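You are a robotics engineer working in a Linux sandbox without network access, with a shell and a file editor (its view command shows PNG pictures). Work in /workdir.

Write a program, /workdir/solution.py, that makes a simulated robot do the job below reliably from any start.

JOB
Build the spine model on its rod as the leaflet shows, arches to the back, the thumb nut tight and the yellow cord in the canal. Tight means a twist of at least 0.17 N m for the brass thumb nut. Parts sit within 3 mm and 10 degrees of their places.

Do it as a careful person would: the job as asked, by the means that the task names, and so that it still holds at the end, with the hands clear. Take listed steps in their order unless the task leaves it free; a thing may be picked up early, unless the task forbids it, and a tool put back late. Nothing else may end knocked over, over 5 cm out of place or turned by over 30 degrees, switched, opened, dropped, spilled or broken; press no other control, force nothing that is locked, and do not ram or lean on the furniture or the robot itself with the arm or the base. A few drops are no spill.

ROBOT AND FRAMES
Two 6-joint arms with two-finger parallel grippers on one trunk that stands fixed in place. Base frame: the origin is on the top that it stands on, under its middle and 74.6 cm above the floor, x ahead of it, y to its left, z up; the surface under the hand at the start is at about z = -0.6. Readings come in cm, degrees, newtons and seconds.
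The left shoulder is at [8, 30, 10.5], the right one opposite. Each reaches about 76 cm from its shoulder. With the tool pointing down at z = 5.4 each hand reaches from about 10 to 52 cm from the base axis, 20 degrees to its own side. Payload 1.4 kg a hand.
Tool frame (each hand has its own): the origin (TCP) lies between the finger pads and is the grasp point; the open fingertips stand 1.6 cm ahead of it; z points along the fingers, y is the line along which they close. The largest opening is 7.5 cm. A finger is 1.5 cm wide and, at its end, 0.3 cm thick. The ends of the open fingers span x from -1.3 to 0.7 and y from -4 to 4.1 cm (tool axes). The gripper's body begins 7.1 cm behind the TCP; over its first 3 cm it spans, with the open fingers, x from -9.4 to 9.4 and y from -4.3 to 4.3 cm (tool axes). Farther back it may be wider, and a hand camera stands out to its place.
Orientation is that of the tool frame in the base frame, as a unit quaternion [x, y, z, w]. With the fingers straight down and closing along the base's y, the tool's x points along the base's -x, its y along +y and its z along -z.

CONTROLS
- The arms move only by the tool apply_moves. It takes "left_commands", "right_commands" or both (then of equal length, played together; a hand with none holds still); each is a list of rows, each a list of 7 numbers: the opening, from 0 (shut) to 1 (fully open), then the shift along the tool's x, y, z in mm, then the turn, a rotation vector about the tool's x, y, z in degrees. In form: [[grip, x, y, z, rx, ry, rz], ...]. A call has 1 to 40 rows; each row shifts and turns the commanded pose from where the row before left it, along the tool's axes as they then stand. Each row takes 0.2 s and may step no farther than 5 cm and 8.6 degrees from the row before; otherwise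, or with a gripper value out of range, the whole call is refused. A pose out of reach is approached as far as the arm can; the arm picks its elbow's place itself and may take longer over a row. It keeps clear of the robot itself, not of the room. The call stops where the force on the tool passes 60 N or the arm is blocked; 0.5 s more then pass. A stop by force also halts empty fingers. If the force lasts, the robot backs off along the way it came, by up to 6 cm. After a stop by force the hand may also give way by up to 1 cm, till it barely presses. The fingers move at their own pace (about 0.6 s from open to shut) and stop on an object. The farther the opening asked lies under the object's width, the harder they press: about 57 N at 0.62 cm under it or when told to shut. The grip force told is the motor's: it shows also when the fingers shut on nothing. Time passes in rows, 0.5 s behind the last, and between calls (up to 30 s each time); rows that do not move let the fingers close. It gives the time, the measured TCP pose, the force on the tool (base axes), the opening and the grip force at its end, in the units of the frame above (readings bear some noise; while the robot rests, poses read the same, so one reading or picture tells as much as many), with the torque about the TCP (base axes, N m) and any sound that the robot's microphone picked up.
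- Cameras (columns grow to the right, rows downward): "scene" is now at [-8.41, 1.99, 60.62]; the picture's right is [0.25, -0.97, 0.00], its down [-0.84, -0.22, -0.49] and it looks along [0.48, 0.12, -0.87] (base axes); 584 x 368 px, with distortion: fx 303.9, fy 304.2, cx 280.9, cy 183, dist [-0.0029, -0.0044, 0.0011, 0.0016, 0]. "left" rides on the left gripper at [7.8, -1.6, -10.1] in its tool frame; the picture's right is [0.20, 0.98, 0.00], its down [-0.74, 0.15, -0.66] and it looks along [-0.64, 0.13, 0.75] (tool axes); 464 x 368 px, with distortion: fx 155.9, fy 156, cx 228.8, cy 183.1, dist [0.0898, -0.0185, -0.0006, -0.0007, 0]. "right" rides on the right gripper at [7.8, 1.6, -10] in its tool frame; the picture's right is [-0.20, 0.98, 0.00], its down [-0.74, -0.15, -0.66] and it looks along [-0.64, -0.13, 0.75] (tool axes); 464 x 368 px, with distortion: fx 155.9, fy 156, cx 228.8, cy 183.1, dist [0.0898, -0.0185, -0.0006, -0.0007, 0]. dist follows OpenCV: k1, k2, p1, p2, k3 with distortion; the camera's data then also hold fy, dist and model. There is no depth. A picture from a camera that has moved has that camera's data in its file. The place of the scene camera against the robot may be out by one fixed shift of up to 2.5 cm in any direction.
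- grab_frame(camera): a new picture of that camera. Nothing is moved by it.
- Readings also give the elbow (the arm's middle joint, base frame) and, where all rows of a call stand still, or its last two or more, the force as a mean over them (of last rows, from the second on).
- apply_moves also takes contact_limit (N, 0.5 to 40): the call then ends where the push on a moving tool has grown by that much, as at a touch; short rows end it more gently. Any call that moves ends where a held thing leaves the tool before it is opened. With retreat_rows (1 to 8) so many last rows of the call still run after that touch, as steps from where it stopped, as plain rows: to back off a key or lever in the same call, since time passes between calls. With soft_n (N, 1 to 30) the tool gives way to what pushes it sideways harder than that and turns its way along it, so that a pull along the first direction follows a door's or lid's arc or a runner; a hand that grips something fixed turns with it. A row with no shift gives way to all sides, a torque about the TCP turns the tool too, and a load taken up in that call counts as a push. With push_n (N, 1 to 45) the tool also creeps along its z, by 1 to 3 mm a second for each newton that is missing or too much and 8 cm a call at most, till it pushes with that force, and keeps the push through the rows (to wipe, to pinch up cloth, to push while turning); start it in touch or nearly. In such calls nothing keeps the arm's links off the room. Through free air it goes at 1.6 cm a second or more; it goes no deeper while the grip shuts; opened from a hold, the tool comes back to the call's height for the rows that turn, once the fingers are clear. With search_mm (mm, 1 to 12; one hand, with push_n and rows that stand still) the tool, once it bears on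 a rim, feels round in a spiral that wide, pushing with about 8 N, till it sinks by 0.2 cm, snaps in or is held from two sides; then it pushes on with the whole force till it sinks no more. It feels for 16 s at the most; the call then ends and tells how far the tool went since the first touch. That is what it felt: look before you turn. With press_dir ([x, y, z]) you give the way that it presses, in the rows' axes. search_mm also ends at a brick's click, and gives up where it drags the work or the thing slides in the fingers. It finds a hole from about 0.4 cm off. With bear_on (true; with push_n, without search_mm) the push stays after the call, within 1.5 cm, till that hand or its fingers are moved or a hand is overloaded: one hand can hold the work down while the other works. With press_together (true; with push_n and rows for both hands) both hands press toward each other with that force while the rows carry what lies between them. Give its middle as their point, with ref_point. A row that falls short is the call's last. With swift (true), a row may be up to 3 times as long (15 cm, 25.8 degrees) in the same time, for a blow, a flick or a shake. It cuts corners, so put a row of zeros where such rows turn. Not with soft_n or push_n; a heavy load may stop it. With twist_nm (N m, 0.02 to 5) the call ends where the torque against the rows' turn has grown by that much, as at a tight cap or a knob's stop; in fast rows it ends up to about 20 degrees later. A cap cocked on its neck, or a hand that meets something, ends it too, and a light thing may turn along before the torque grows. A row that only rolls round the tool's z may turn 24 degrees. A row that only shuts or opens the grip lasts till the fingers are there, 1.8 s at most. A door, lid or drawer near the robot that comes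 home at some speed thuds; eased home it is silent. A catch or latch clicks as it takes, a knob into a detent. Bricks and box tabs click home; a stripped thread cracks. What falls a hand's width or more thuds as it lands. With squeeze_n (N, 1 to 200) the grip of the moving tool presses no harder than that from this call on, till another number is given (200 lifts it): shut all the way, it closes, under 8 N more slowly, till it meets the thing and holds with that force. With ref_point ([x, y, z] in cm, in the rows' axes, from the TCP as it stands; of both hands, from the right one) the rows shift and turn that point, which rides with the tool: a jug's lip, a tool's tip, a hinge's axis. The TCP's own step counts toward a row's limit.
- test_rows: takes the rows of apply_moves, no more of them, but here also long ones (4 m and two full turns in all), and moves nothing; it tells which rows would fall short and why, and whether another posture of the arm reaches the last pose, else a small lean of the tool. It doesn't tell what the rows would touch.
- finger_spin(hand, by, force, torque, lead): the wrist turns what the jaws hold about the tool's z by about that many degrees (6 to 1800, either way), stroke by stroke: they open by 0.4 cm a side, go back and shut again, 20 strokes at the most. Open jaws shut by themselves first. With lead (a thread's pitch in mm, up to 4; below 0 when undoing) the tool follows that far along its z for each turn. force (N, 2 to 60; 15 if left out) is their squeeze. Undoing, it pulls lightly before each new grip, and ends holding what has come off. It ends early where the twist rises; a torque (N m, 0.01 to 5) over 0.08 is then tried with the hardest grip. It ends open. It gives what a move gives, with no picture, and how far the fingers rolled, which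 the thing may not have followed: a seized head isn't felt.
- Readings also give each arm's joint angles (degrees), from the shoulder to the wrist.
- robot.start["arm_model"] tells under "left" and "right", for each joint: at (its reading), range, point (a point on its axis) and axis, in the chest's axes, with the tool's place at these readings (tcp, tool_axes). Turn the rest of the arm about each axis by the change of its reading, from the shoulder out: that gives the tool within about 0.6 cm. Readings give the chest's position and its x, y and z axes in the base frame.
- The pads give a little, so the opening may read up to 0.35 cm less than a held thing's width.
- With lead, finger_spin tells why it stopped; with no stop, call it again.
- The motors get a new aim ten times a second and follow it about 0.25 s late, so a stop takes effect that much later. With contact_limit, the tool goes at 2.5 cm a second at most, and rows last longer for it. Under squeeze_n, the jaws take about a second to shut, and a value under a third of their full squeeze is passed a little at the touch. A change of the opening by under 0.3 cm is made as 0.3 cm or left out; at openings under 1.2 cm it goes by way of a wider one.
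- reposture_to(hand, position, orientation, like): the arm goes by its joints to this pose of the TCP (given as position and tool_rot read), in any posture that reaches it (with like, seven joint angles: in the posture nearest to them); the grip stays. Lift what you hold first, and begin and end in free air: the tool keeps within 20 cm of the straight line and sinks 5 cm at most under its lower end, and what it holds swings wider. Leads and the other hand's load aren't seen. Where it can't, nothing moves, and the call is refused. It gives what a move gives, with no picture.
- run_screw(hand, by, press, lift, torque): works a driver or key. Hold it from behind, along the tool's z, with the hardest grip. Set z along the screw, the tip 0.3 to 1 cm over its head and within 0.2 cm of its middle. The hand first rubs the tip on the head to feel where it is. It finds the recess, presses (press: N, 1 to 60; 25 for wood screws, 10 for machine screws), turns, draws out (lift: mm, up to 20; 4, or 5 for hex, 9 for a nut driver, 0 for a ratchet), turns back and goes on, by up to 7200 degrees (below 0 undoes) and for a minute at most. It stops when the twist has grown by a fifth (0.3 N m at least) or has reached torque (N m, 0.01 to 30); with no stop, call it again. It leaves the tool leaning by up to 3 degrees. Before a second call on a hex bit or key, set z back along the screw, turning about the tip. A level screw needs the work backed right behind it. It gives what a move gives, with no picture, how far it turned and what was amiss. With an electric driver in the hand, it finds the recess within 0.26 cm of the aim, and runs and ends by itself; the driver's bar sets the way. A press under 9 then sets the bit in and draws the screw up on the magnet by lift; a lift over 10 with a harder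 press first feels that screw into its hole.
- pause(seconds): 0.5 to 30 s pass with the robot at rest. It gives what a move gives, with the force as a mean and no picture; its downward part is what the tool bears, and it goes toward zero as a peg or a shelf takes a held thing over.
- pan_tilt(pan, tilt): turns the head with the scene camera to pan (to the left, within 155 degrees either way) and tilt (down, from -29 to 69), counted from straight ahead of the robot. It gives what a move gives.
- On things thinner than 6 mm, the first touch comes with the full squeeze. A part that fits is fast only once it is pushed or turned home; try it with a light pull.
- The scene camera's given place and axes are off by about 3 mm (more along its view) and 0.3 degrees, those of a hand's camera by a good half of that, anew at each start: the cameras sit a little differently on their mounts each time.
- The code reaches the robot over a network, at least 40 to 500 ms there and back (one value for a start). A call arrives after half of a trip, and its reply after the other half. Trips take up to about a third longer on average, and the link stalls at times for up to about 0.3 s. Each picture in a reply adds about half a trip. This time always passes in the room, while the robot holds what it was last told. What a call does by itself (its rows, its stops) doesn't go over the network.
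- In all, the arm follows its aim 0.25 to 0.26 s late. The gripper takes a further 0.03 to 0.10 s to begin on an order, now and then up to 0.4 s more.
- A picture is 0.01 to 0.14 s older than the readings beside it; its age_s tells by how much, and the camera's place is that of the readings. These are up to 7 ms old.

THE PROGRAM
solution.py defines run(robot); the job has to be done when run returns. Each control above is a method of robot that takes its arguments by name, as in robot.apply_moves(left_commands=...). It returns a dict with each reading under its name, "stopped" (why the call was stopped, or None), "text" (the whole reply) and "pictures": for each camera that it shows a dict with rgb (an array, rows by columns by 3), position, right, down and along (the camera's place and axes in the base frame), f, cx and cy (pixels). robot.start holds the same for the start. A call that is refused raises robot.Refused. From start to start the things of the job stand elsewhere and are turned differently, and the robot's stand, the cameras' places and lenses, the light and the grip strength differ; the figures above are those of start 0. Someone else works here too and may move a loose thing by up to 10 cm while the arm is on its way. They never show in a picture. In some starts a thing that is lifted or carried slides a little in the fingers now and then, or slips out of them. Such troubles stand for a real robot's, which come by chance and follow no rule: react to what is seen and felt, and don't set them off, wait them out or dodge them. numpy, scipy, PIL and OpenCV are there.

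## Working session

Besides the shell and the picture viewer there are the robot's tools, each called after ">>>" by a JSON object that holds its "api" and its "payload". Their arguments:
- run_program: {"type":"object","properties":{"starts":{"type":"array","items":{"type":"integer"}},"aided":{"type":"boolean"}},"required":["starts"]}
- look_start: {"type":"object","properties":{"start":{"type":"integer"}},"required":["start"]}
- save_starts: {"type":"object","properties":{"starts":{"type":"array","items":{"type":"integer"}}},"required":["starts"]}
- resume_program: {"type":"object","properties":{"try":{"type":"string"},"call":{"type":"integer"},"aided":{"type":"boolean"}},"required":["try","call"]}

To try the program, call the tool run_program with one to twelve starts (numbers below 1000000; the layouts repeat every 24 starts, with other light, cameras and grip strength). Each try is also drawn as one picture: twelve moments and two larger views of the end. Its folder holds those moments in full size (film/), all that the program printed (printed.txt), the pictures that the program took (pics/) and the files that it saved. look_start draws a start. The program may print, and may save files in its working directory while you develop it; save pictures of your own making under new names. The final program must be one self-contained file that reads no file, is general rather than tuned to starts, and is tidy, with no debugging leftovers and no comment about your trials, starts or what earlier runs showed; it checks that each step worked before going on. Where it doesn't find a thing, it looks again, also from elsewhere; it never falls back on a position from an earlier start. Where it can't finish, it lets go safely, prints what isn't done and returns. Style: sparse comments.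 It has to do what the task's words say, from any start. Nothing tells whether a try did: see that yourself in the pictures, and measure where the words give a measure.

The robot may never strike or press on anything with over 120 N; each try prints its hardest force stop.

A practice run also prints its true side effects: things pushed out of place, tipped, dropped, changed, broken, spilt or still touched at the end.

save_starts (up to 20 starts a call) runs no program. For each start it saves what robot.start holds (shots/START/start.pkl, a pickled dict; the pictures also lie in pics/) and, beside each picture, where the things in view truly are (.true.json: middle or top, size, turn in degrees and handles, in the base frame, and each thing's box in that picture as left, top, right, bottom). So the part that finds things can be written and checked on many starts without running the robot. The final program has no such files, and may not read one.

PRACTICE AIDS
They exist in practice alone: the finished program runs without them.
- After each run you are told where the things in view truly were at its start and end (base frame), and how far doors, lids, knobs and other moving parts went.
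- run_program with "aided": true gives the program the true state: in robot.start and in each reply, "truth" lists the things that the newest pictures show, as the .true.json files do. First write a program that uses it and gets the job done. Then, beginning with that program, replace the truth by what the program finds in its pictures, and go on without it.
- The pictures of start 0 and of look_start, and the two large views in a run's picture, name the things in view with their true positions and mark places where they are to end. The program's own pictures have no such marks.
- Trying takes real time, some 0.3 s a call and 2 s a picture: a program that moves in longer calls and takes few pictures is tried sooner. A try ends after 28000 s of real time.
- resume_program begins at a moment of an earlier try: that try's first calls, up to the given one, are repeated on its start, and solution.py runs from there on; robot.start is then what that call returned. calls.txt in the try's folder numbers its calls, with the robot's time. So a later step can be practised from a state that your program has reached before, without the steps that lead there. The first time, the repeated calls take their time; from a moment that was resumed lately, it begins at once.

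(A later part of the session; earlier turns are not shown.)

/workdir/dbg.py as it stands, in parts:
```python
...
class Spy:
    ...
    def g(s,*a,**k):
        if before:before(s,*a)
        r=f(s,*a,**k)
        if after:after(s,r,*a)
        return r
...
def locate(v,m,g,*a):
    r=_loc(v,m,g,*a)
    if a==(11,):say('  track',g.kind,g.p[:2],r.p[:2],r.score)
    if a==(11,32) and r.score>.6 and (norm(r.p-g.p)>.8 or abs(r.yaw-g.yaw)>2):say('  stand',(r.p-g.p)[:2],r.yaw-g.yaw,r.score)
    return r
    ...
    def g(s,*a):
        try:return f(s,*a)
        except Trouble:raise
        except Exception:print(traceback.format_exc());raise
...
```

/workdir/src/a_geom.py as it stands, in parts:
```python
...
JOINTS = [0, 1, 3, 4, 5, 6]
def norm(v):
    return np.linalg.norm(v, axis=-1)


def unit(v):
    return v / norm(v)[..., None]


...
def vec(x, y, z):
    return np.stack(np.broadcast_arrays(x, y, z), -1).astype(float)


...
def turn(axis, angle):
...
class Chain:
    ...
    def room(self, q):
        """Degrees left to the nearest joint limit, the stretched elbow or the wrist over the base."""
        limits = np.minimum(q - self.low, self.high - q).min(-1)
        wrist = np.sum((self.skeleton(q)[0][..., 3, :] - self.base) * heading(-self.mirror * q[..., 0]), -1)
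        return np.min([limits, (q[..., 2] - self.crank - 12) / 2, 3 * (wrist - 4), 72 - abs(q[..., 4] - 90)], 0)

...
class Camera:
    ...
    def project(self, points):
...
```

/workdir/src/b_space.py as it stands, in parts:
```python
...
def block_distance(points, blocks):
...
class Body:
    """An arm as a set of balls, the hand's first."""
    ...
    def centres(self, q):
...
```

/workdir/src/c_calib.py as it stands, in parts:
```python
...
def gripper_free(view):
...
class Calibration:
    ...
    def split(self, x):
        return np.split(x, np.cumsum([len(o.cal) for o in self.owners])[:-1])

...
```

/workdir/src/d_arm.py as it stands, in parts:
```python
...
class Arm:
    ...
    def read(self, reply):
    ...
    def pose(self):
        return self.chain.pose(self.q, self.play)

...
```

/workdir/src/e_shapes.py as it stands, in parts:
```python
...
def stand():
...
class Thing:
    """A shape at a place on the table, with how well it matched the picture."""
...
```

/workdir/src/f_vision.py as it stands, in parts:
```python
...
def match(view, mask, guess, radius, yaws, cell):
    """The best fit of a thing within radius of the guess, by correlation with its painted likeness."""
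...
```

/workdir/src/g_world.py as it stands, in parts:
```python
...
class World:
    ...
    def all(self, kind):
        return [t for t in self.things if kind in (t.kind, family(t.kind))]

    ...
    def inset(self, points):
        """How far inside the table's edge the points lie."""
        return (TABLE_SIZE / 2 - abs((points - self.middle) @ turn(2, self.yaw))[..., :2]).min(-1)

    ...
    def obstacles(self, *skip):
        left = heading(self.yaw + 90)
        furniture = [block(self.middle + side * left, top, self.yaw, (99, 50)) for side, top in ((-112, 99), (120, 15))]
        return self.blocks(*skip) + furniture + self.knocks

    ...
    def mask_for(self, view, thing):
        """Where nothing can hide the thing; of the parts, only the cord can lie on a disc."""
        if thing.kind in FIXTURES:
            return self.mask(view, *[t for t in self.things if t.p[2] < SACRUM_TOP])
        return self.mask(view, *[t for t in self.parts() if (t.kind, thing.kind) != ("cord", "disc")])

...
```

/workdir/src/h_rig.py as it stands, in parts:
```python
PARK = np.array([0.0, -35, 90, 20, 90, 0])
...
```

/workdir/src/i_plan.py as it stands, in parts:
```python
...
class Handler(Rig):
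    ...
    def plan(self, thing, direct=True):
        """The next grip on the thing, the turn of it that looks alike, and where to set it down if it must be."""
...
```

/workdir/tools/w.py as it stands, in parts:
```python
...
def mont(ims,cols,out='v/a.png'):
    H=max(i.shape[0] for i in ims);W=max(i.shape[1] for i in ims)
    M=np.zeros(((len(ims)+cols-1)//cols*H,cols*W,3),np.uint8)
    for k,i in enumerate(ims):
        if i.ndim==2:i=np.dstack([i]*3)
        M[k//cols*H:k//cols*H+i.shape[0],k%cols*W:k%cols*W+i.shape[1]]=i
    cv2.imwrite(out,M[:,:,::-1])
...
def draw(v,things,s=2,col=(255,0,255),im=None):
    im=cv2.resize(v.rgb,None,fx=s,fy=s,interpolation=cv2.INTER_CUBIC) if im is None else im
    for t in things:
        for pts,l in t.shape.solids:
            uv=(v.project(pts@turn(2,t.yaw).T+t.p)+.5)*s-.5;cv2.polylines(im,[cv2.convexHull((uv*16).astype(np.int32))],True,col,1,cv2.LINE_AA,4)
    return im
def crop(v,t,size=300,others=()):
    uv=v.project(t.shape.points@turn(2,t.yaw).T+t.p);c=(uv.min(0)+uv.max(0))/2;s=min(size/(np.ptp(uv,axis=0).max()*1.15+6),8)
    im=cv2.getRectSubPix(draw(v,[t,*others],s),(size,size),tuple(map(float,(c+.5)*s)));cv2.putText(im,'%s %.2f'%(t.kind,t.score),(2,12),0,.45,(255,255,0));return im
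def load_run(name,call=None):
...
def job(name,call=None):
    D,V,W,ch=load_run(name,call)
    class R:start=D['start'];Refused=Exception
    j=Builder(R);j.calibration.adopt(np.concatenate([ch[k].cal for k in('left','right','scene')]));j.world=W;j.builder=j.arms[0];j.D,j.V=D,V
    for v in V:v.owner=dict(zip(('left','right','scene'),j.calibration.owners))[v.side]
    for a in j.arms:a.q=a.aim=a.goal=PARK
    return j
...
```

```bash
cd /workdir && grep -c leant runs/0[3-6]*/printed.txt | grep -v ':0' | tr '\n' ' '; grep -h leant runs/05[48]*/printed.txt runs/060*/printed.txt runs/04[01]*/printed.txt | sed -E 's/.*(the [a-z]+ [a-z ]+ leant[^,]*).*/\1/' | sort | uniq -c; cat src/e_shapes.py; python3 - <<'E'
exec(open('tools/w.py').read())
j=job('060_start262',488);D=j.D;arm=j.arms[0]
for n in(493,494,495):
    r=[m for m in D['mov'] if m[0]==n][0][3];q=np.array(r['left_joint angles'])[JOINTS];b=Body(arm.chain,3.6);c=b.centres(q);k=len(b.tool)
    print(n,q,(block_distance(c,j.world.obstacles(*j.world.all('nut')))-b.radii)[k-7:].round(1))
print(c[k:].round(1),arm.chain.cal[:11],j.stand.p,j.stand.yaw)
E
```

```text
runs/037_start70/printed.txt:2 runs/038_start114/printed.txt:6 runs/060_start262/printed.txt:6       6 the left forearm leant on something


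TABLE, TOP, SIDE, HOLE, EXTRA, TIP, UNKNOWN = range(7)
BONE = np.array([205, 192, 168])
TIPS = {"red": (185, 60, 35), "orange": (195, 105, 30), "yellow": (195, 155, 40),
        "green": (40, 130, 70), "blue": (40, 100, 185), "purple": (125, 75, 165)}
# width, depth and height of the body, and the span of the side processes
VERTEBRAE = {"red": (5.03, 3.6, 2.55, 8.6), "orange": (4.84, 3.5, 2.52, 8.8), "yellow": (4.64, 3.35, 2.46, 9.3),
             "green": (4.44, 3.2, 2.4, 8.4), "blue": (4.24, 3.1, 2.35, 7.6), "purple": (4.05, 2.95, 2.2, 5.6)}
CANAL = 2.7
PLATE_TOP, SACRUM_TOP, BAR_TOP, ROD_TOP = 1.6, 5.6, 24.35, 27.3
CORD_SLOPE = 9.0


def oval(depth, width, z, power=2.0, x=0.0):
    ray = heading(np.arange(0, 360, 9.0))
    return ray / (abs(ray) ** power).sum(1, keepdims=True) ** (1 / power) * [depth / 2, width / 2, 0] + [x, 0, z]


def prism(depth, width, low, high, power=2.0, x=0.0, paints=(SIDE, TOP)):
    top = oval(depth, width, high, power, x)
    return [(np.vstack([top, oval(depth, width, low, power, x)]), paints[0]), (top, paints[1])]


def blob(radius, *centres):
    ball = unit(np.array([v for v in itertools.product((-1.0, 0, 1), repeat=3) if any(v)]))
    return np.vstack([radius * ball + centre for centre in centres])


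class Shape:
    """A thing as convex solids in painting order; x points to its back, the origin lies under its hole."""

    def __init__(self, solids, colours, blocks, width=0.0, height=0.0, period=360):
        self.solids, self.blocks = solids, np.array(blocks, float)
        self.colours = np.array([(80, 100, 85), *colours], float)
        self.width, self.height, self.period = width, height, period
        self.points = np.vstack([points for points, _ in solids])
        self.radius = norm(self.points[:, :2]).max()


def vertebra(width, depth, height, span, tip):
    z = height / 2
    half = [(0.42, 0.6, [(1.2, 1.25, 0.6), (3.2, 1.2, 0.5)]), (0.36, 0.9, [(3.3, 1.1, 0.4), (3.95, 0, 0.4)]),
            (0.45, 0.1, [(3.7, 1.95, 0.4)]), (0.38, 0.1, [(2.5, 1.5, 0.25), (2.95, span / 2 - 0.4, 0.25)])]
    arch = [(blob(r, *np.multiply(ridge, [1, y, 1]) + z * UP), drop) for r, drop, ridge in half for y in (-1, 1)]
    side, top = prism(depth, width, 0, height, 2.4)
    solids = [side, (oval(2, 2, 0.4, x=CANAL), SIDE), *[(np.vstack([p, p - drop * UP]), SIDE) for p, drop in arch],
              (blob(0.42, (4.7, 0, z - 0.3), (4.7, 0, z + 0.2), (6.7, 0, z - 0.3), (6.7, 0, z)), TIP),
              *[(p, EXTRA) for p, _ in arch], top, (oval(0.72, 1.02, height, 20), HOLE)]
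    blocks = [block((0, 0), height, half=(0.2, (width - depth) / 2 + 0.2), radius=depth / 2 - 0.2),
              block((3.2, 0), z + 0.9, half=(0.4, 1.7), radius=0.7),
              block((2.85, 0), z + 0.6, half=(0, span / 2 - 0.5), radius=0.5),
              block((5.6, 0), z + 0.6, half=(1.2, 0), radius=0.45)]
    return Shape(solids, [BONE, BONE * 0.45, BONE * 0.25, BONE * 0.92, tip], blocks, width, height)


def ring(depth, width, height, hole, colours):
    flat = depth < width
    solids = prism(depth, width, 0, height, 2.4 if flat else 2) + [(oval(*hole, height, 20 if flat else 2), HOLE)]
    blocks = [block((0, 0), height, half=(0, (width - depth) / 2), radius=depth / 2)]
    return Shape(solids, colours, blocks, width, height, 180 if flat else 0)


def cord():
    """It lies on its flange and its tip; x points to the tip and the origin lies under the flange."""
    def piece(*rings):
        return np.vstack([oval(size, size, along) for along, size in rings])

    flange, shaft, knob = piece((-0.15, 2.4), (0.15, 2.4)), piece((0.2, 1.1), (5.5, 0.95), (7.0, 0.25)), piece((-2.15, 1.25), (-0.2, 1.25))
    lit = [(points[-points[:, 0] > 0.6 * abs(points[:, 1])], TOP) for points in (shaft, knob)]
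    solids = [(points @ turn(1, 90 + CORD_SLOPE).T + 1.2 * UP, label) for points, label in [(shaft, SIDE), (knob, SIDE), (flange, HOLE), *lit]]
    blocks = [block((3.4, 0), 1.5, half=(3.2, 0), radius=0.5), block((0, 0), 2.4, half=(0, 0.9), radius=0.3),
              block((-0.8, 0), 2.2, half=(0.7, 0), radius=0.7)]
    return Shape(solids, [(190, 170, 100), (110, 90, 40), (130, 105, 45)], blocks, 1.3, 1.2)


def stand():
    wings = [(blob(1.7, (0.6, y * 2.2, 3.6), (0.8, y * 4.0, 3.7)), EXTRA) for y in (-1, 1)]
    solids = (prism(15, 17, 0, PLATE_TOP, 60, 1.25) + wings + [(blob(1.6, (3.0, 0, 3.6)), EXTRA)]
              + [(np.vstack([oval(3.1, 3.8, PLATE_TOP), oval(3.8, 5.2, SACRUM_TOP, 2.4)]), HOLE),
                 (oval(3.8, 5.2, SACRUM_TOP, 2.4), TIP)])
    blocks = [block((1.25, 0), PLATE_TOP, half=(7.5, 8.5)), block((1.5, 0), SACRUM_TOP, half=(1.5, 3.6), radius=2.1),
              block((0, 0), ROD_TOP, radius=0.5)]
    return Shape(solids, [(215, 215, 215), (120, 120, 120), BONE * 0.7, BONE * 0.85, BONE], blocks, 17, PLATE_TOP)


def holder():
    solids = prism(8, 8, 0, 0.5, 60) + prism(6, 6, 0.5, 7.8, 60) + [(oval(1.3, 1.3, 7.8), HOLE)]
    blocks = [block((0, 0), 0.5, half=(4, 4)), block((0, 0), 7.8, half=(3, 3))]
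    return Shape(solids, [(205, 175, 140), (130, 100, 60), (50, 35, 20)], blocks, 8, 4, 90)


def leaflet():
    def board(half, low, high):
        return np.array([(0.573 * z - 9.7, y, z) for z in (low, high) for y in (-half, half)])

    levels = (0, 2, 4, 6.5, 9.5, 13, 17, 21.5, 26.5)
    steps = [block((0.286 * low, 0), high, half=(9.7 - 0.286 * low, 21)) for low, high in zip(levels, levels[1:])]
    solids = [(board(21, 0, 8), TOP), (board(19.5, 1.5, 12), UNKNOWN), (board(26, 7, 12), UNKNOWN)]
    return Shape(solids, [(190, 188, 182)], steps, 42, 0)


SHAPES = {name: vertebra(*size, TIPS[name]) for name, size in VERTEBRAE.items()}
SHAPES.update(
    vertebra=vertebra(4.55, 3.3, 2.45, 8.0, (130, 110, 85)), cord=cord(), stand=stand(), holder=holder(),
    disc=ring(3.1, 4.35, 0.78, (0.75, 1.12), [(170, 195, 220), (85, 110, 135), (40, 55, 65)]),
    collar=ring(2.2, 2.2, 0.9, (0.65, 0.65), [(65, 65, 65), (15, 15, 15), (5, 5, 5)]),
    nut=ring(2.4, 2.4, 1.4, (0.6, 0.6), [(190, 150, 80), (55, 45, 15), (50, 30, 5)]), leaflet=leaflet())
# the colours that a top and the table take under a lamp's sheen
SHEENS, GLARE = {"collar": [(92, 92, 92)]}, (145, 150, 145)
# how much more readily than a vertebra a shape fits a picture
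HANDICAP = {"disc": 0.06, "nut": 0.09, "collar": 0.06, "cord": 0.05}


def family(kind):
    return "vertebra" if kind in TIPS else kind


def strongest(things):
    return max(things, key=lambda thing: thing.score)


class Thing:
    """A shape at a place on the table, with how well it matched the picture."""

    gauged = None

    def __init__(self, kind, p, yaw=0.0, score=0.0, colours=None):
        self.kind, self.p, self.yaw, self.score, self.colours = kind, np.array(p, float), yaw, score, colours

    @property
    def shape(self):
        return SHAPES[self.kind]

    def placed(self, points):
        return points @ turn(2, self.yaw).T + self.p

    def blocks(self):
        blocks = self.shape.blocks.copy()
        blocks[:, :2] = blocks[:, :2] @ turn(2, self.yaw)[:2, :2].T + self.p[:2]
        return list(blocks + [0, 0, self.yaw, 0, 0, 0, self.p[2]])
493 [ 44.4  39.1  78.2  13.6 100.3   5.4] [ 8.   8.8  6.1  8.9  8.   6.9  4.5  9.8  2.1  1.5  2.5  5.8  9.1 12.6 16.7 21.  23. ]
494 [ 44.9  39.3  81.2   7.  100.4   5.4] [ 8.2  9.   6.2  9.5  8.4  6.7  4.1  9.6  1.7  1.5  2.4  5.8  9.1 12.6 16.7 21.  23. ]
495 [ 45.4  40.6  84.5   3.1 100.2   5.3] [ 8.1  8.8  5.8  8.2  6.6  5.1  3.1  9.3  1.5  1.7  2.4  5.5  8.7 12.1 16.4 20.8 22.9]
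[[42.7 -7.2 21.5]
 [36.  -0.4 21.3]
 [32.7  3.  23.2]
 [29.4  6.3 25. ]
 [26.1  9.7 26.9]
 [22.8 13.  28.7]
 [19.5 16.4 30.5]
 [16.5 19.4 25.5]
 [13.4 22.5 20.5]
 [10.4 25.5 15.5]] [ 0.19 -1.7   0.12  0.12  0.27  0.15  1.36  0.16  0.09 -0.27  4.76] [36.41  9.63  0.  ] -14.077438507284521
```

```bash
cd /workdir && grep -B2 leant runs/037_start70/printed.txt | cut -c1-130; grep -B2 leant runs/038_start114/printed.txt | cut -c1-130|head -5; cat > tools/balls.py <<'E'
exec(open('tools/w.py').read())
ims=[]
for run,k in(('060_start262',0),('060_start234',1)):
    D,V,W,ch=load_run(run);c=ch[('left','right')[k]];got=[]
    for v,p in zip(V,D['pics']):
        q=p['qs'][k]
        if v.side!='scene' or abs(q-PARK).max()<5 or any(abs(q-g).max()<22 for g in got) or len(got)>3:continue
        b=Body(c,7.5);C=b.centres(q)[len(b.tool)-6:];R=b.radii[len(b.tool)-6:];uv=v.project(C[7])
        if not(30<uv[1]<340):continue
        got.append(q);s=3;im=cv2.resize((255*(v.rgb/255)**.6).astype(np.uint8),None,fx=s,fy=s,interpolation=cv2.INTER_CUBIC)
        for x,r in zip(C,R):cv2.circle(im,tuple(((v.project(x)+.5)*s).astype(int).tolist()),int(s*r*v.matrix[0,0]/((x-v.p)@v.rot[:,2])),(255,0,255),1,cv2.LINE_AA)
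        ims.append(cv2.getRectSubPix(im,(440,440),tuple(map(float,uv*s))))
mont(ims,4,'/tmp/a.png')
E
python3 tools/balls.py
```

```text
1003 == mount nut call 493
1012  look 103 nut True [49.67 -9.07] [0.45 0.36] -43.2 0.89 (array([49.4, -9.3,  0.5]), -100.0, 0)
1019   !! 499 None ['the left forearm leant on something, up to 6 N']
1020   !! 500 None ['the left forearm leant on something, up to 9 N']
1276 explored sta(35,-19)0.82 lea(64,1)0.91 hol(41,-59)0.74 nut(21,-53)0.79 dis(35,-19)0.81 red(35,-19)0.80 dis(35,-19)0.89 ora(35
1284  look 169 collar True [ 74.73 -27.4 ] [0.78 1.46] -13.4 0.64 None
1286   !! 637 None ['the right forearm leant on something, up to 4 N']
1288   !! 638 None ['the right forearm leant on something, up to 8 N']
1289   !! 639 None ['the right forearm leant on something, up to 13 N']
```

View /tmp/a.png

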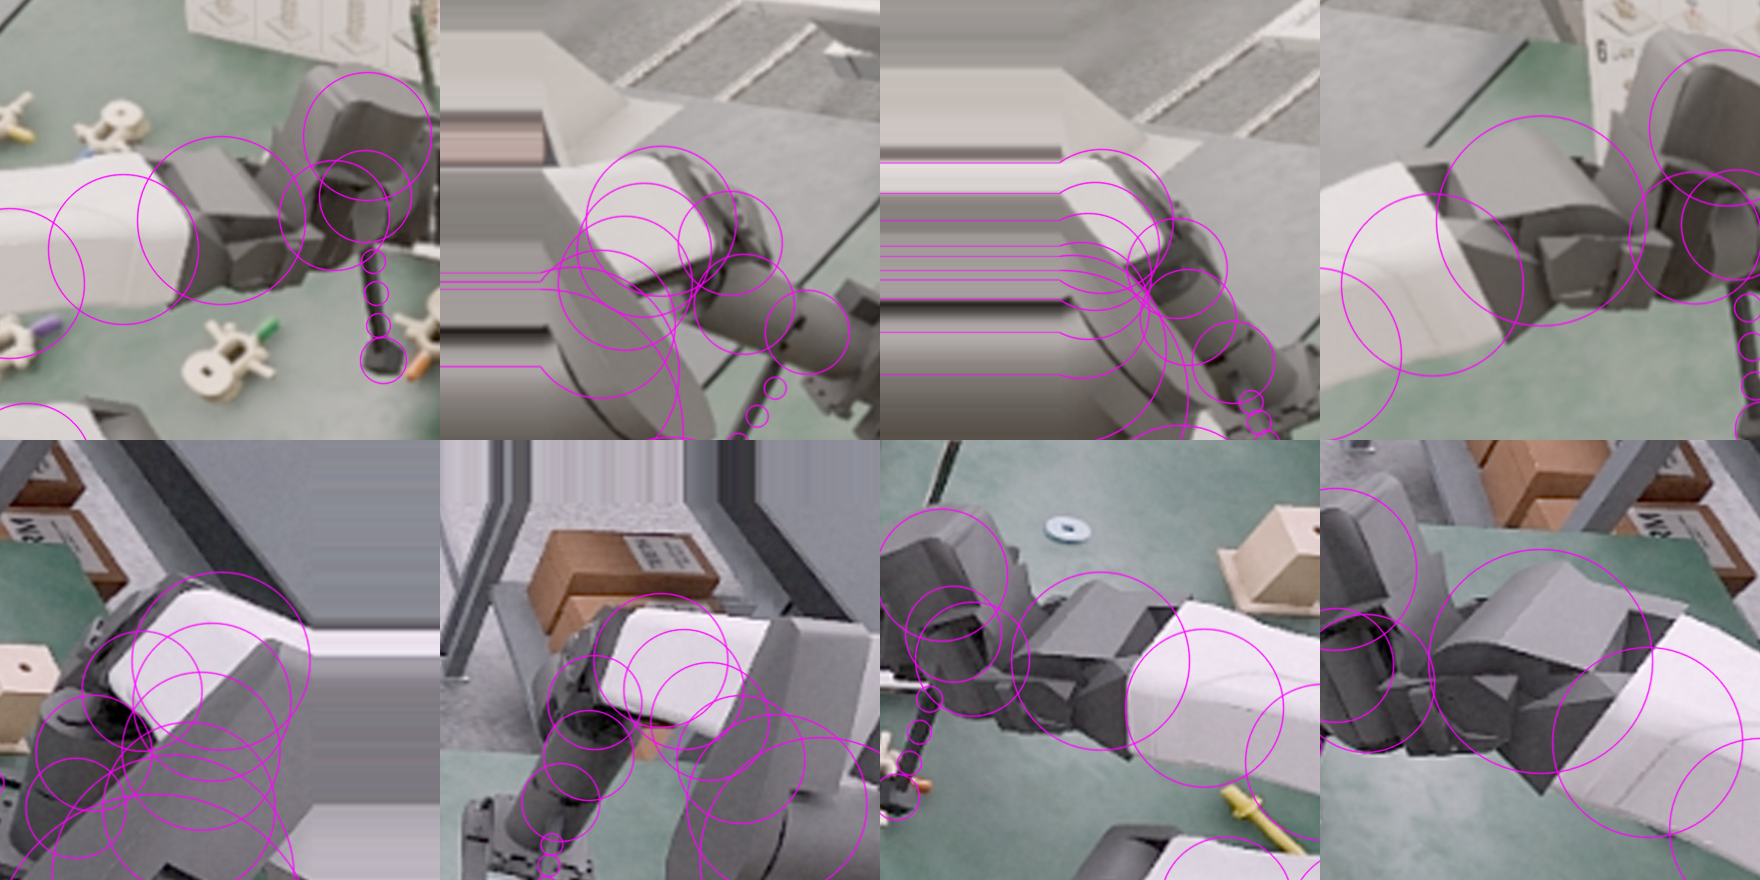

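```bash
cd /workdir; grep -A16 '== mount blue call 407' runs/060_start244/printed.txt | cut -c1-150 | head -9; grep -A5 '== mount blue' runs/058_start220/printed.txt runs/037_start76/printed.txt -h | cut -c1-150 | head -14; python3 - <<'E'
exec(open('tools/w.py').read())
j=job('060_start244',364);D=j.D;arm=j.arms[0];t=j.world.all('blue')[0];t.p=vec(57.17,69.76,0);t.yaw=70.22
print(j.world.inset(t.p),[(u.kind,u.p,u.yaw) for u in j.world.all('leaflet')]);g,a,s=j.plan(t);print(g.twist,g.tilt,g.cost,g.rot,g.place)
ims=[]
for m in D['mov']:
    if 375<m[0]<386:
        r=m[3];q=np.array(r['left_joint angles'])[JOINTS];p,R=arm.chain.pose(q);print(m[0],(p-t.p)@turn(2,t.yaw),r['left_opening'],r['left_ft_force'],r['left_wrist_torque'],arm.chain.room(q).round())
for k in(84,87):ims.append(draw(j.V[k],[t])[::-1,::-1])
mont(ims,2,'/tmp/a.png')
E
```

```text
781 == mount blue call 407
795  look 90 blue True [59.43 69.94] [ 1.19 -0.88] 78.13 0.82 (array([59. , 72.8,  1.1]), 2.0, 0)
804   Z 3 1.14 67.79 False
806  pick blue left -84 44 open 0.7 off [ 1.21  4.25 -0.21]
814   Z 3 1.14 32.78 True
817  put [34.5 42. ] 30.0
830  look 93 blue False [31.53 39.28] [-5.08 -3.22] 37.88 0.63 (array([33.8, 40.8,  1.1]), -52.0, 0)
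837  look 95 blue True [31.35 39.23] [-0.18 -0.05] 38.41 0.83 (array([33.8, 40.8,  1.1]), -52.0, 0)
845   Z 0 -0.02 27.36 False
838 == mount blue call 456
852  look 93 blue True [57.8  69.68] [ 1.18 -0.14] 73.1 0.78 (array([57.3, 72.1,  1.1]), -4.0, 0)
861  pick blue left -80 44 open 0.7 off [1.12 4.36 0.14]
869  put [34.5 42. ] 30.0
876  look 95 blue False [31.73 39.36] [-3.94 -3.28] 45.72 0.77 (array([33.9, 41.1,  1.1]), -45.0, 0)
883  look 97 blue True [31.73 39.27] [ 0.  -0.1] 45.58 0.82 (array([33.9, 41.1,  1.1]), -45.0, 0)
--
663 == mount blue call 342
675  look 83 blue False [57.06 69.95] [-0.71  0.36] 15.76 0.55 (array([57.3, 72.1,  1.1]), -4.0, 0)
681  look 86 blue True [57.56 70.04] [0.5  0.09] 17.23 0.56 (array([57.3, 72.1,  1.1]), -4.0, 0)
Trying again: the fingers missed the blue
692 == mount blue call 363
699  look 89 blue True [55.66 71.1 ] [-1.9   1.06] 17.09 0.56 (array([55.7, 73.1,  1.1]), -7.0, 0)
708  pick blue left 0 50 open 3.36 off [0.85 0.   0.05]
11.637544636604723 [('leaflet', array([56.57, 41.1 ,  0.  ]), np.float64(1.2847066387280859))]
-76 44 6.533333333333333 [[-0.17  0.81  0.56]
 [ 0.7   0.5  -0.51]
 [-0.69  0.3  -0.65]] [2.5 3.5 2.2]
376 [1.21 9.41 7.39] 7.5 [-0.1, -0.5, -0.1] [0.03, -0.01, 0.02] 11.0
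377 [1.45 9.32 7.65] 7.5 [-0.5, -0.2, 0.3] [-0.01, -0.01, -0.08] 10.0
379 [2.71 3.54 7.44] 2.2 [0.1, -0.1, 0.9] [-0.06, 0.02, 0.06] 7.0
380 [3.06 3.38 4.25] 2.2 [4.3, 3.8, 3.0] [-0.04, 0.05, 0.0] 11.0
381 [3.32 3.24 3.82] 2.2 [3.7, 3.1, 2.9] [-0.07, 0.0, 0.04] 12.0
382 [3.32 3.24 3.73] 2.18 [-4.9, -4.6, 2.6] [0.04, -0.03, 0.01] 12.0
383 [3.32 3.24 3.73] 2.2 [-5.4, -3.9, 3.0] [-0.06, 0.01, -0.01] 12.0
384 [3.43 3.14 3.82] 2.2 [3.5, 4.0, 6.7] [-0.09, 0.05, 0.04] 12.0
385 [3.16 2.99 3.29] 0.0 [-0.5, -0.8, 4.2] [-0.02, 0.02, 0.02] 13.0
```

View /tmp/a.png

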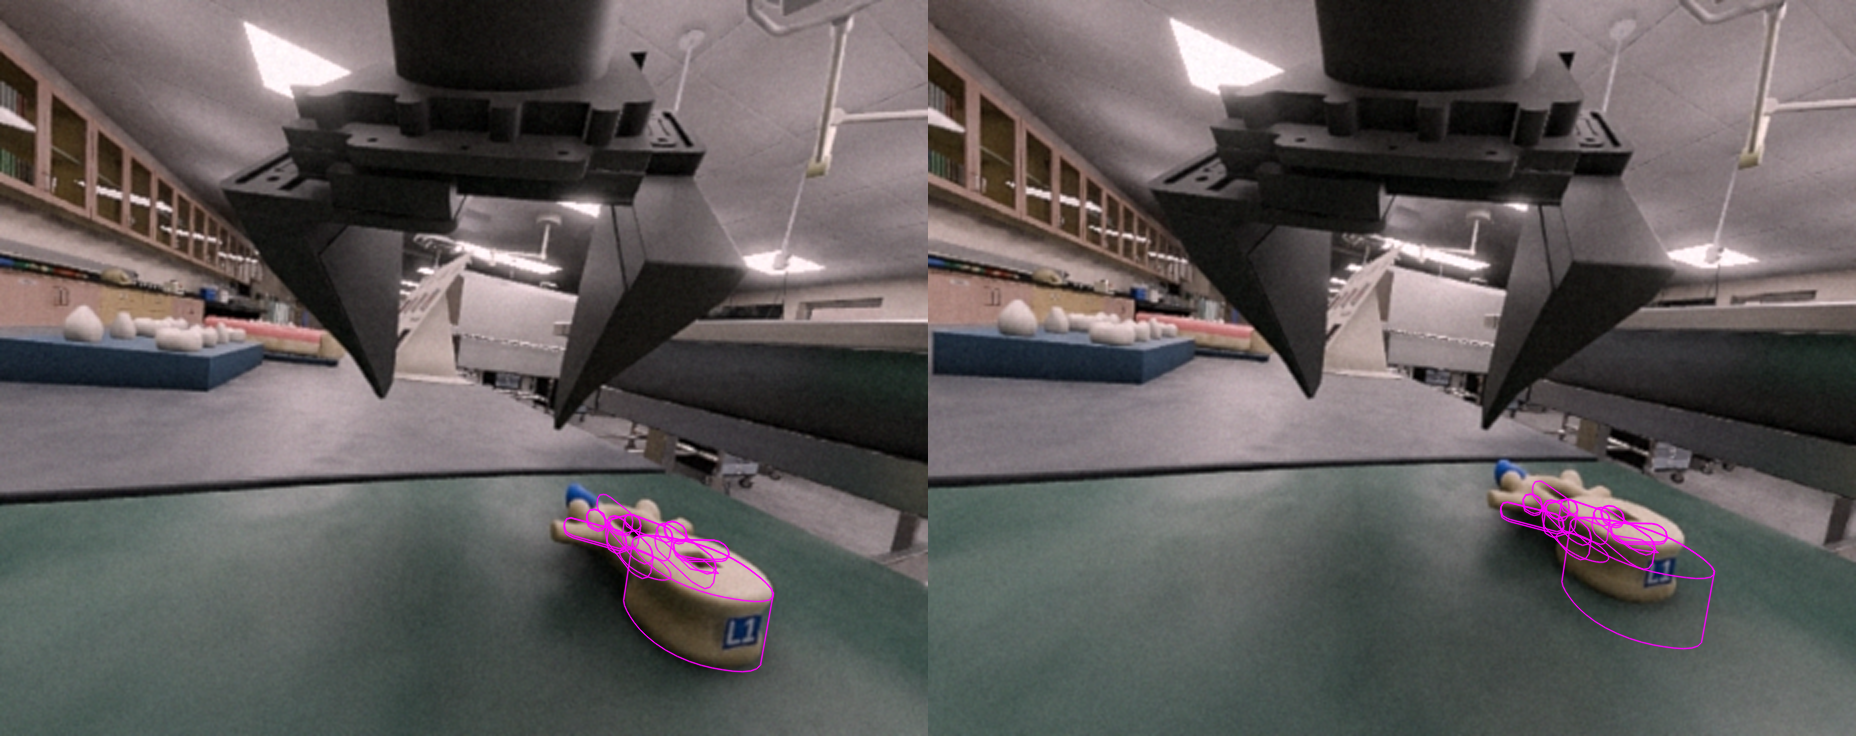

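```bash
cd /workdir; sed -n '1,125p' src/f_vision.py
```

```text
# brightness, red against green, yellow against blue
OPPONENT = np.array([[0.33, 0.34, 0.33], [1.0, -1.0, 0.0], [0.35, 0.35, -0.7]], np.float32).T


def fill(image, corners, value):
    hull = cv2.convexHull(np.rint(np.clip(corners, -3000, 3000) * 16).astype(np.int32))
    cv2.fillConvexPoly(image, hull, value, shift=4)


def block_solid(x, y, yaw, a, b, radius, top):
    rim = oval(2, 2, 0) * (radius + 0.2 + 0.06 * b) + np.clip(oval(3.2, 3.2, 0), -1, 1) * [a, b, 0]
    return np.vstack([rim @ turn(2, yaw).T + [x, y, z] for z in np.linspace(0, top, 6)])


def open_pixels(view, things):
    """Where the picture is hidden neither by the robot nor by these things."""
    mask = np.ones(view.rgb.shape[:2], np.uint8)
    solids = [block_solid(*b) for b in view.robot[0]] + [blob(ball[3], ball[:3]) for ball in view.robot[1]]
    for thing in things:
        if thing.kind == "cord":
            solids += [thing.placed(blob(0.15, *points[::4])) for points, _ in thing.shape.solids]
        else:
            solids += [block_solid(*b) for b in thing.blocks()]
    for points in solids:
        ahead = unit(points - view.p) @ view.rot[:, 2] > 0.3
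        if ahead.sum() > 2:
            fill(mask, view.project(points[ahead]), 0)
    return mask & gripper_free(view)


def overhead(view, mask, centre, half, cell):
    """The picture redrawn on the level plane through centre, with where it is valid."""
    steps = np.arange(-half, half + 1) * cell
    points = centre + vec(steps, steps[:, None], 0)
    pixels = view.project(points).astype(np.float32)
    blur = max(0.4 * cell * view.matrix[0, 0] / norm(centre - view.p), 0.3)
    image = cv2.remap(cv2.GaussianBlur(view.rgb, (0, 0), blur), pixels, None, cv2.INTER_LINEAR)
    valid = cv2.remap(mask, pixels, None, cv2.INTER_NEAREST) * ((points - view.p) @ view.rot[:, 2] > 1)
    return image.astype(np.float32), valid.astype(np.float32), points


def paint(shape, yaw, eye, half, cell, pixel):
    """How much of each cell of the plane of its top each paint of the shape covers, seen from eye."""
    size, count = 2 * half + 1, len(shape.colours)
    labels = np.zeros((3 * size, 3 * size), np.uint8)
    for points, label in shape.solids:
        rays = points @ turn(2, yaw).T - eye
        flat = eye[:2] + rays[:, :2] * (shape.height - eye[2]) / np.minimum(rays[:, 2:], -1)
        fill(labels, 3 * (flat / cell + half) + 1, label)
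    cover = np.array([cv2.resize((labels == k).astype(np.float32), (size, size), interpolation=cv2.INTER_AREA)
                      for k in range(count)])
    near = cv2.distanceTransform((cover[1:].sum(0) < 0.5).astype(np.uint8), cv2.DIST_L2, 3)
    cover = ndimage.gaussian_filter(cover, (0, *[max(0.6 * pixel / cell, 0.4)] * 2))
    return cover * (near <= rim_width(shape, cell) / cell)


def rim_width(shape, cell):
    return max(0.5 + 0.06 * shape.width, 3 * cell)


def summit(values):
    """Where a parabola through three values peaks, counted from the middle one."""
    if len(values) < 3:
        return 0.0
    return (values[2] - values[0]) / max(4 * values[1] - 2 * values[0] - 2 * values[2], 1e-9)


def match(view, mask, guess, radius, yaws, cell):
    """The best fit of a thing within radius of the guess, by correlation with its painted likeness."""
    shape, eye = guess.shape, view.p - guess.p
    pixel = norm(eye) / view.matrix[0, 0]
    rise = shape.points[:, 2] - shape.height
    spread = norm(shape.points[:, :2]) * (eye[2] - shape.height) + abs(rise) * norm(eye[:2])
    half = int((min((spread / np.maximum(eye[2] - shape.points[:, 2], 1)).max(), 4 * shape.radius)
                + rim_width(shape, cell)) / cell) + 1
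    reach = int(radius / cell) + 1
    image, valid, _ = overhead(view, mask, guess.p + shape.height * UP, half + reach, cell)
    if valid.sum() < 20:
        return Thing(guess.kind, guess.p, guess.yaw)
    colours = shape.colours if guess.colours is None else guess.colours
    covers = np.array([paint(shape, yaw, eye, half, cell, pixel) for yaw in yaws])
    support = covers.sum(1, keepdims=True)
    channels = OPPONENT * [0.4 if guess.kind == "cord" else 1, 1, 1]
    model = np.einsum("nkyx,kc->ncyx", covers, ((colours - colours[TABLE]) @ channels).astype(np.float32))
    seen = np.moveaxis((image - colours[TABLE]) @ channels, -1, 0)[None].astype(np.float32) * valid
    power = (model ** 2).sum(1, keepdims=True) / np.maximum(support, 1e-3)
    size = [fft.next_fast_len(len(valid), True)] * 2
    seen, seen2, there, model, model2, inside = (fft.rfft2(a, size) for a in (
        seen, (seen ** 2).sum(1, keepdims=True), valid[None, None], model, power, support))

    def total(product):
        return fft.irfft2(product, size)[..., :2 * reach + 1, :2 * reach + 1]

    count = np.maximum(total(there * inside.conj())[:, 0], 1)
    seen_sum, model_sum = total(seen * inside.conj()), total(there * model.conj())
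    shared = total((seen * model.conj()).sum(1)) - (seen_sum * model_sum).sum(1) / count
    seen_power = total(seen2 * inside.conj())[:, 0] - (seen_sum ** 2).sum(1) / count + 40 * count
    model_power = abs(total(there * model2.conj())[:, 0])
    shown = np.minimum(count / (support.sum((2, 3))[..., None] + 1), model_power / (power.sum((2, 3))[..., None] + 1))
    model_power += 20 * count - (model_sum ** 2).sum(1) / count
    score = shared / np.sqrt(abs(seen_power * model_power)) * np.clip(shown * 2.5 - 0.25, 0, shown ** 0.25)
    k, row, col = np.unravel_index(score.argmax(), score.shape)
    shift = vec(col + summit(score[k, row, col - 1:col + 2]) - reach, row + summit(score[k, row - 1:row + 2, col]) - reach, 0)
    yaw = np.interp(k + summit(score[k - 1:k + 2].max((1, 2), initial=-1)), range(len(yaws)), yaws)
    window = np.s_[row:row + 2 * half + 1, col:col + 2 * half + 1]
    cover = (covers[k] * valid[window]).reshape(len(colours), -1)
    unseen = np.where(np.arange(len(colours))[:, None] == TIP, BONE, colours)
    colours = np.linalg.solve(cover @ cover.T + 0.1 * np.eye(len(colours)),
                              cover @ image[window].reshape(-1, 3) + 0.1 * unseen)
    return Thing(guess.kind, guess.p + shift * cell, yaw, score[k, row, col], colours)


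def contrast(thing, palette):
    """1 where its upper faces stand out from the table as in the palette, less where they are faint."""
    seen, known = ((c[TOP:TIP:EXTRA - TOP] - c[TABLE]) @ OPPONENT for c in (thing.colours, palette))
    return np.clip(((seen * known).sum(1) + 100) / ((known * known).sum(1) + 200) * 2, 0, 1).min()


def tinted(thing):
    """1 where a disc is bluish, the collar plain and a vertebra's tip of one of the six colours; else less."""
    blue = np.log(np.maximum(thing.colours, 1) + 8) @ [-1, 0, 1]
    if thing.kind == "disc":
        return np.interp(blue[TOP], (-0.06, 0.02), (0.85, 1))
```

```bash
cd /workdir && sed -n '126,175p' src/f_vision.py; cat > tools/yawerr.py <<'E'
import glob,re,numpy as np
def nums(s):return [float(x) for x in re.findall(r'-?\d+\.?\d*',s)]
A=[]
for f in sorted(glob.glob('/workdir/runs/0[456]*/printed.txt')):
    R=[]
    for l in open(f):
        m=re.match(r'\d+  look (\d+) (red|orange|yellow|green|blue|purple) True (.*)',l)
        if m and 'None' not in l:
            n=nums(m[3]);R.append((int(m[1]),m[2],n[0],n[1],(n[4]-n[9]-90+180)%360-180,n[5]))
    if R:
        med=np.median([r[4] for r in R]);A+=[r[4]-med for r in R]
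        for r in R:
            if abs(r[4]-med)>5:print(f.split('/')[-2],*r[:2],'(%.0f,%.0f) %.0f'%(r[2],r[3],r[4]-med),r[5])
print(len(A),np.std(A))
E
python3 tools/yawerr.py; python3 - <<'E'
exec(open('tools/w.py').read())
j=job('060_start244',364);t=j.world.all('blue')[0];print(t.p,t.yaw);t.p=vec(57.17,69.76,0);ims=[]
for k in(84,):
    v=j.V[k];m=j.world.mask_for(v,t);print(unit(v.p-t.p)[2],norm(v.p-t.p))
    for y in(60,70,80,86,95):
        f=match(v,m,Thing('blue',t.p,y),2,[y],.1);print(y,f.p,round(f.score,3));ims.append(crop(v,f,380)[::-1,::-1])
mont(ims,5,'/tmp/a.png')
E
```

```text
    if thing.kind == "collar":
        return np.interp(abs(blue[TOP] - blue[TABLE] + 0.04), (0.1, 0.25), (1, 0.8))
    if family(thing.kind) != "vertebra":
        return 1
    seen, known = ((c - thing.colours[TABLE]) @ OPPONENT[:, 1:] for c in (thing.colours[TIP], list(TIPS.values())))
    along = unit(known) @ seen
    return np.interp((along * unit(known).dot(unit(seen + 1e-6)) ** 8 / norm(known)).max(), (0.2, 0.5), (0.82, 1))


def locate(view, mask, guess, radius, swing=180):
    """Find a thing near the guess and up to swing degrees from its yaw, first roughly, then finely."""
    shape = guess.shape
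    pixel = norm(view.p - guess.p) / view.matrix[0, 0]
    swing, step = min(swing, shape.period / 2), 15 if guess.kind == "disc" else 8
    rough = max(0.2, shape.radius / 25)
    yaws = guess.yaw + step * np.arange(-(swing // step), swing // step + 1)
    palettes = [np.vstack([table, top, shape.colours[SIDE:]])
                for table in (shape.colours[TABLE], GLARE) for top in (shape.colours[TOP], *SHEENS.get(guess.kind, ()))]
    first = found = strongest(match(view, mask, Thing(guess.kind, guess.p, colours=c), radius, yaws, rough) for c in palettes)
    if first.score > 0.3:
        for cell, step in ((max(rough / 2, 0.7 * pixel), step / 2.5), (max(rough / 3, 0.6 * pixel), step / 4)):
            found = match(view, mask, found, 1.5 * rough, found.yaw + step * np.arange(-1, 2)[::1 if shape.period else 3], cell)
        found.score = (first.score + found.score) / 2 - HANDICAP.get(guess.kind, 0)
        found.score *= max(contrast(found, c) for c in palettes) * tinted(found)
    return found


def identify(view, mask, guess, radius):
    """Find a part that may be turned any way; a vertebra is tried as each of the six."""
    kinds = TIPS if family(guess.kind) == "vertebra" else [guess.kind]
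    return strongest(locate(view, mask, Thing(kind, guess.p, guess.yaw), radius) for kind in kinds)


def rod_place(views, guess, yaw, low, high, radius=None):
    """The place near the guess where both edges of the bar, or of a round piece, show most sharply in all views."""
    steps, heights = np.arange(-0.9, 0.91, 0.02), np.linspace(low, high, 60)
    shifts = vec(steps, steps[:, None], 0)
    across = np.arange(-2.2, 2.21, 0.02)
    votes = 0
    for view in views:
        side = heading(bearing(guess - view.p) + 90)
        pixels = view.project(guess + across[:, None] * side + heights[:, None, None] * UP).astype(np.float32)
        strip = cv2.remap(view.rgb.astype(np.float32), pixels, None, cv2.INTER_CUBIC)
        rows = cv2.remap(gripper_free(view), pixels, None, cv2.INTER_NEAREST)[:, 40:-40].all(1)
        edges = np.sqrt(norm(ndimage.gaussian_filter1d(strip, 2, axis=1, order=1)))[rows].sum(0) / (rows.sum() + 10)
        half = radius or abs(side @ turn(2, yaw)) @ [0.275, 0.425, 0]
        votes = votes + np.sqrt(np.interp(shifts @ side - half, across, edges) * np.interp(shifts @ side + half, across, edges))
    return guess + shifts.reshape(-1, 3)[(cv2.GaussianBlur(votes, (0, 0), 1.5) / (2 + norm(shifts) ** 2)).argmax()]


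058_start220 93 blue (58,70) -13 0.78
060_start244 84 blue (57,70) -16 0.82
060_start244 87 blue (58,71) -16 0.82
060_start244 90 blue (59,70) -14 0.82
491 1.420001694829974
[56.97 69.63  0.  ] 84.15301291942596
0.51892543596839 17.724941421353748
60 [57.39 69.94  0.  ] 0.601
70 [57.53 69.86  0.  ] 0.63
80 [57.54 69.99  0.  ] 0.616
86 [57.67 70.1   0.  ] 0.628
95 [57.78 69.96  0.  ] 0.534
```

View /tmp/a.png

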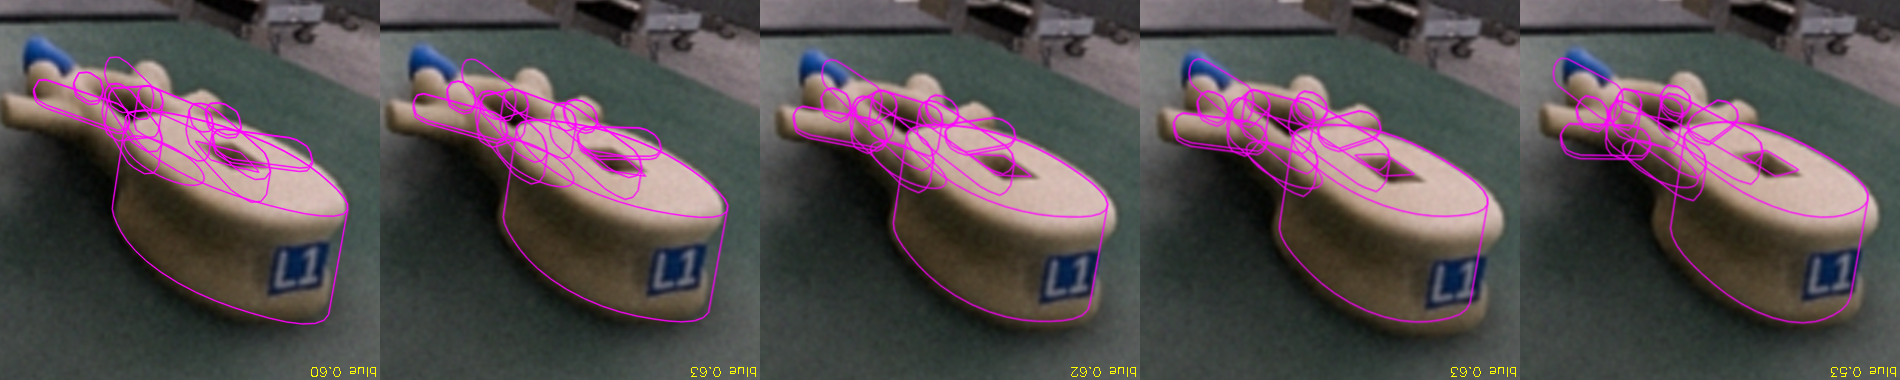

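```bash
cd /workdir && cat > tools/farz.py <<'E'
exec(open('tools/w.py').read())
import re
def nums(s):return [float(x) for x in re.findall(r'-?\d+\.?\d*',s)]
Z=np.arange(-.9,1.6,.3)
for f in sorted(glob.glob('/workdir/runs/0[56]*/printed.txt'))[int(sys.argv[1])::2]:
    if not os.path.exists(f[:-11]+'D.pkl') or '056' in f:continue
    j=None
    for l in open(f):
        m=re.match(r'\d+  look (\d+) (\w+) True (.*)',l)
        if not m:continue
        n=nums(m[3]);p=vec(n[0],n[1],0);r=min(norm(p-[6,30,0]),norm(p-[6,-30,0]))
        if r<54 or m[2]=='cord':continue
        j=j or job(f.split('/')[-2]);v=j.V[int(m[1])];mask=gripper_free(v);S=[]
        for z in Z:
            g=Thing(m[2],p+(v.p-p)*z/v.p[2],n[4]);S.append(locate(v,mask,g,1.5,25))
        s=np.array([t.score for t in S]);w=np.exp((s-s.max())/.01)
        print(f.split('/')[-2].replace('_start',':'),m[2][:4],v.side[0],'r%.0f el%.2f h%.0f z=%.2f'%(norm((p-v.owner.base)[:2]),unit(v.p-p)[2],v.p[2],w@Z/w.sum()),'%.2f->%.2f'%(s[3],s.max()),'dyaw %.0f'%(S[s.argmax()].yaw-n[4]))
E
export OMP_NUM_THREADS=1 OPENBLAS_NUM_THREADS=1; python3 tools/farz.py 0 >/tmp/f0 2>&1 & python3 tools/farz.py 1 >/tmp/f1 2>&1; wait; sort -k2,2 -k4,4 /tmp/f0 /tmp/f1
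```

```text
054:200 blue l r56 el1.00 h18 z=0.65 0.84->0.86 dyaw -0
058:222 blue l r56 el1.00 h18 z=0.63 0.86->0.89 dyaw -0
058:220 blue l r65 el0.63 h21 z=0.64 0.54->0.54 dyaw 12
060:244 blue l r65 el0.52 h9 z=1.33 0.56->0.64 dyaw 9
060:244 blue l r66 el0.46 h9 z=1.12 0.57->0.62 dyaw 9
060:244 blue l r67 el0.50 h9 z=1.10 0.58->0.67 dyaw 8
058:223 coll r r61 el0.89 h23 z=0.10 0.82->0.82 dyaw -5
060:247 coll r r61 el0.89 h23 z=0.21 0.79->0.79 dyaw -5
058:209 disc r r56 el1.00 h18 z=0.06 0.83->0.83 dyaw 0
058:219 disc l r56 el0.87 h18 z=-0.07 0.87->0.87 dyaw 0
060:247 disc r r57 el0.75 h15 z=-0.02 0.81->0.81 dyaw 2
058:229 disc r r62 el0.90 h19 z=-0.22 0.85->0.86 dyaw 0
060:253 disc r r63 el0.89 h19 z=0.11 0.88->0.88 dyaw -0
058:223 disc r r66 el0.88 h19 z=0.28 0.85->0.85 dyaw 1
060:247 disc r r66 el0.88 h19 z=-0.01 0.83->0.83 dyaw 0
054:206 nut r r67 el0.53 h14 z=0.49 0.80->0.80 dyaw -5
060:230 nut r r67 el0.59 h12 z=0.56 0.80->0.80 dyaw -5
060:278 nut r r67 el0.56 h14 z=0.54 0.82->0.82 dyaw -5
```

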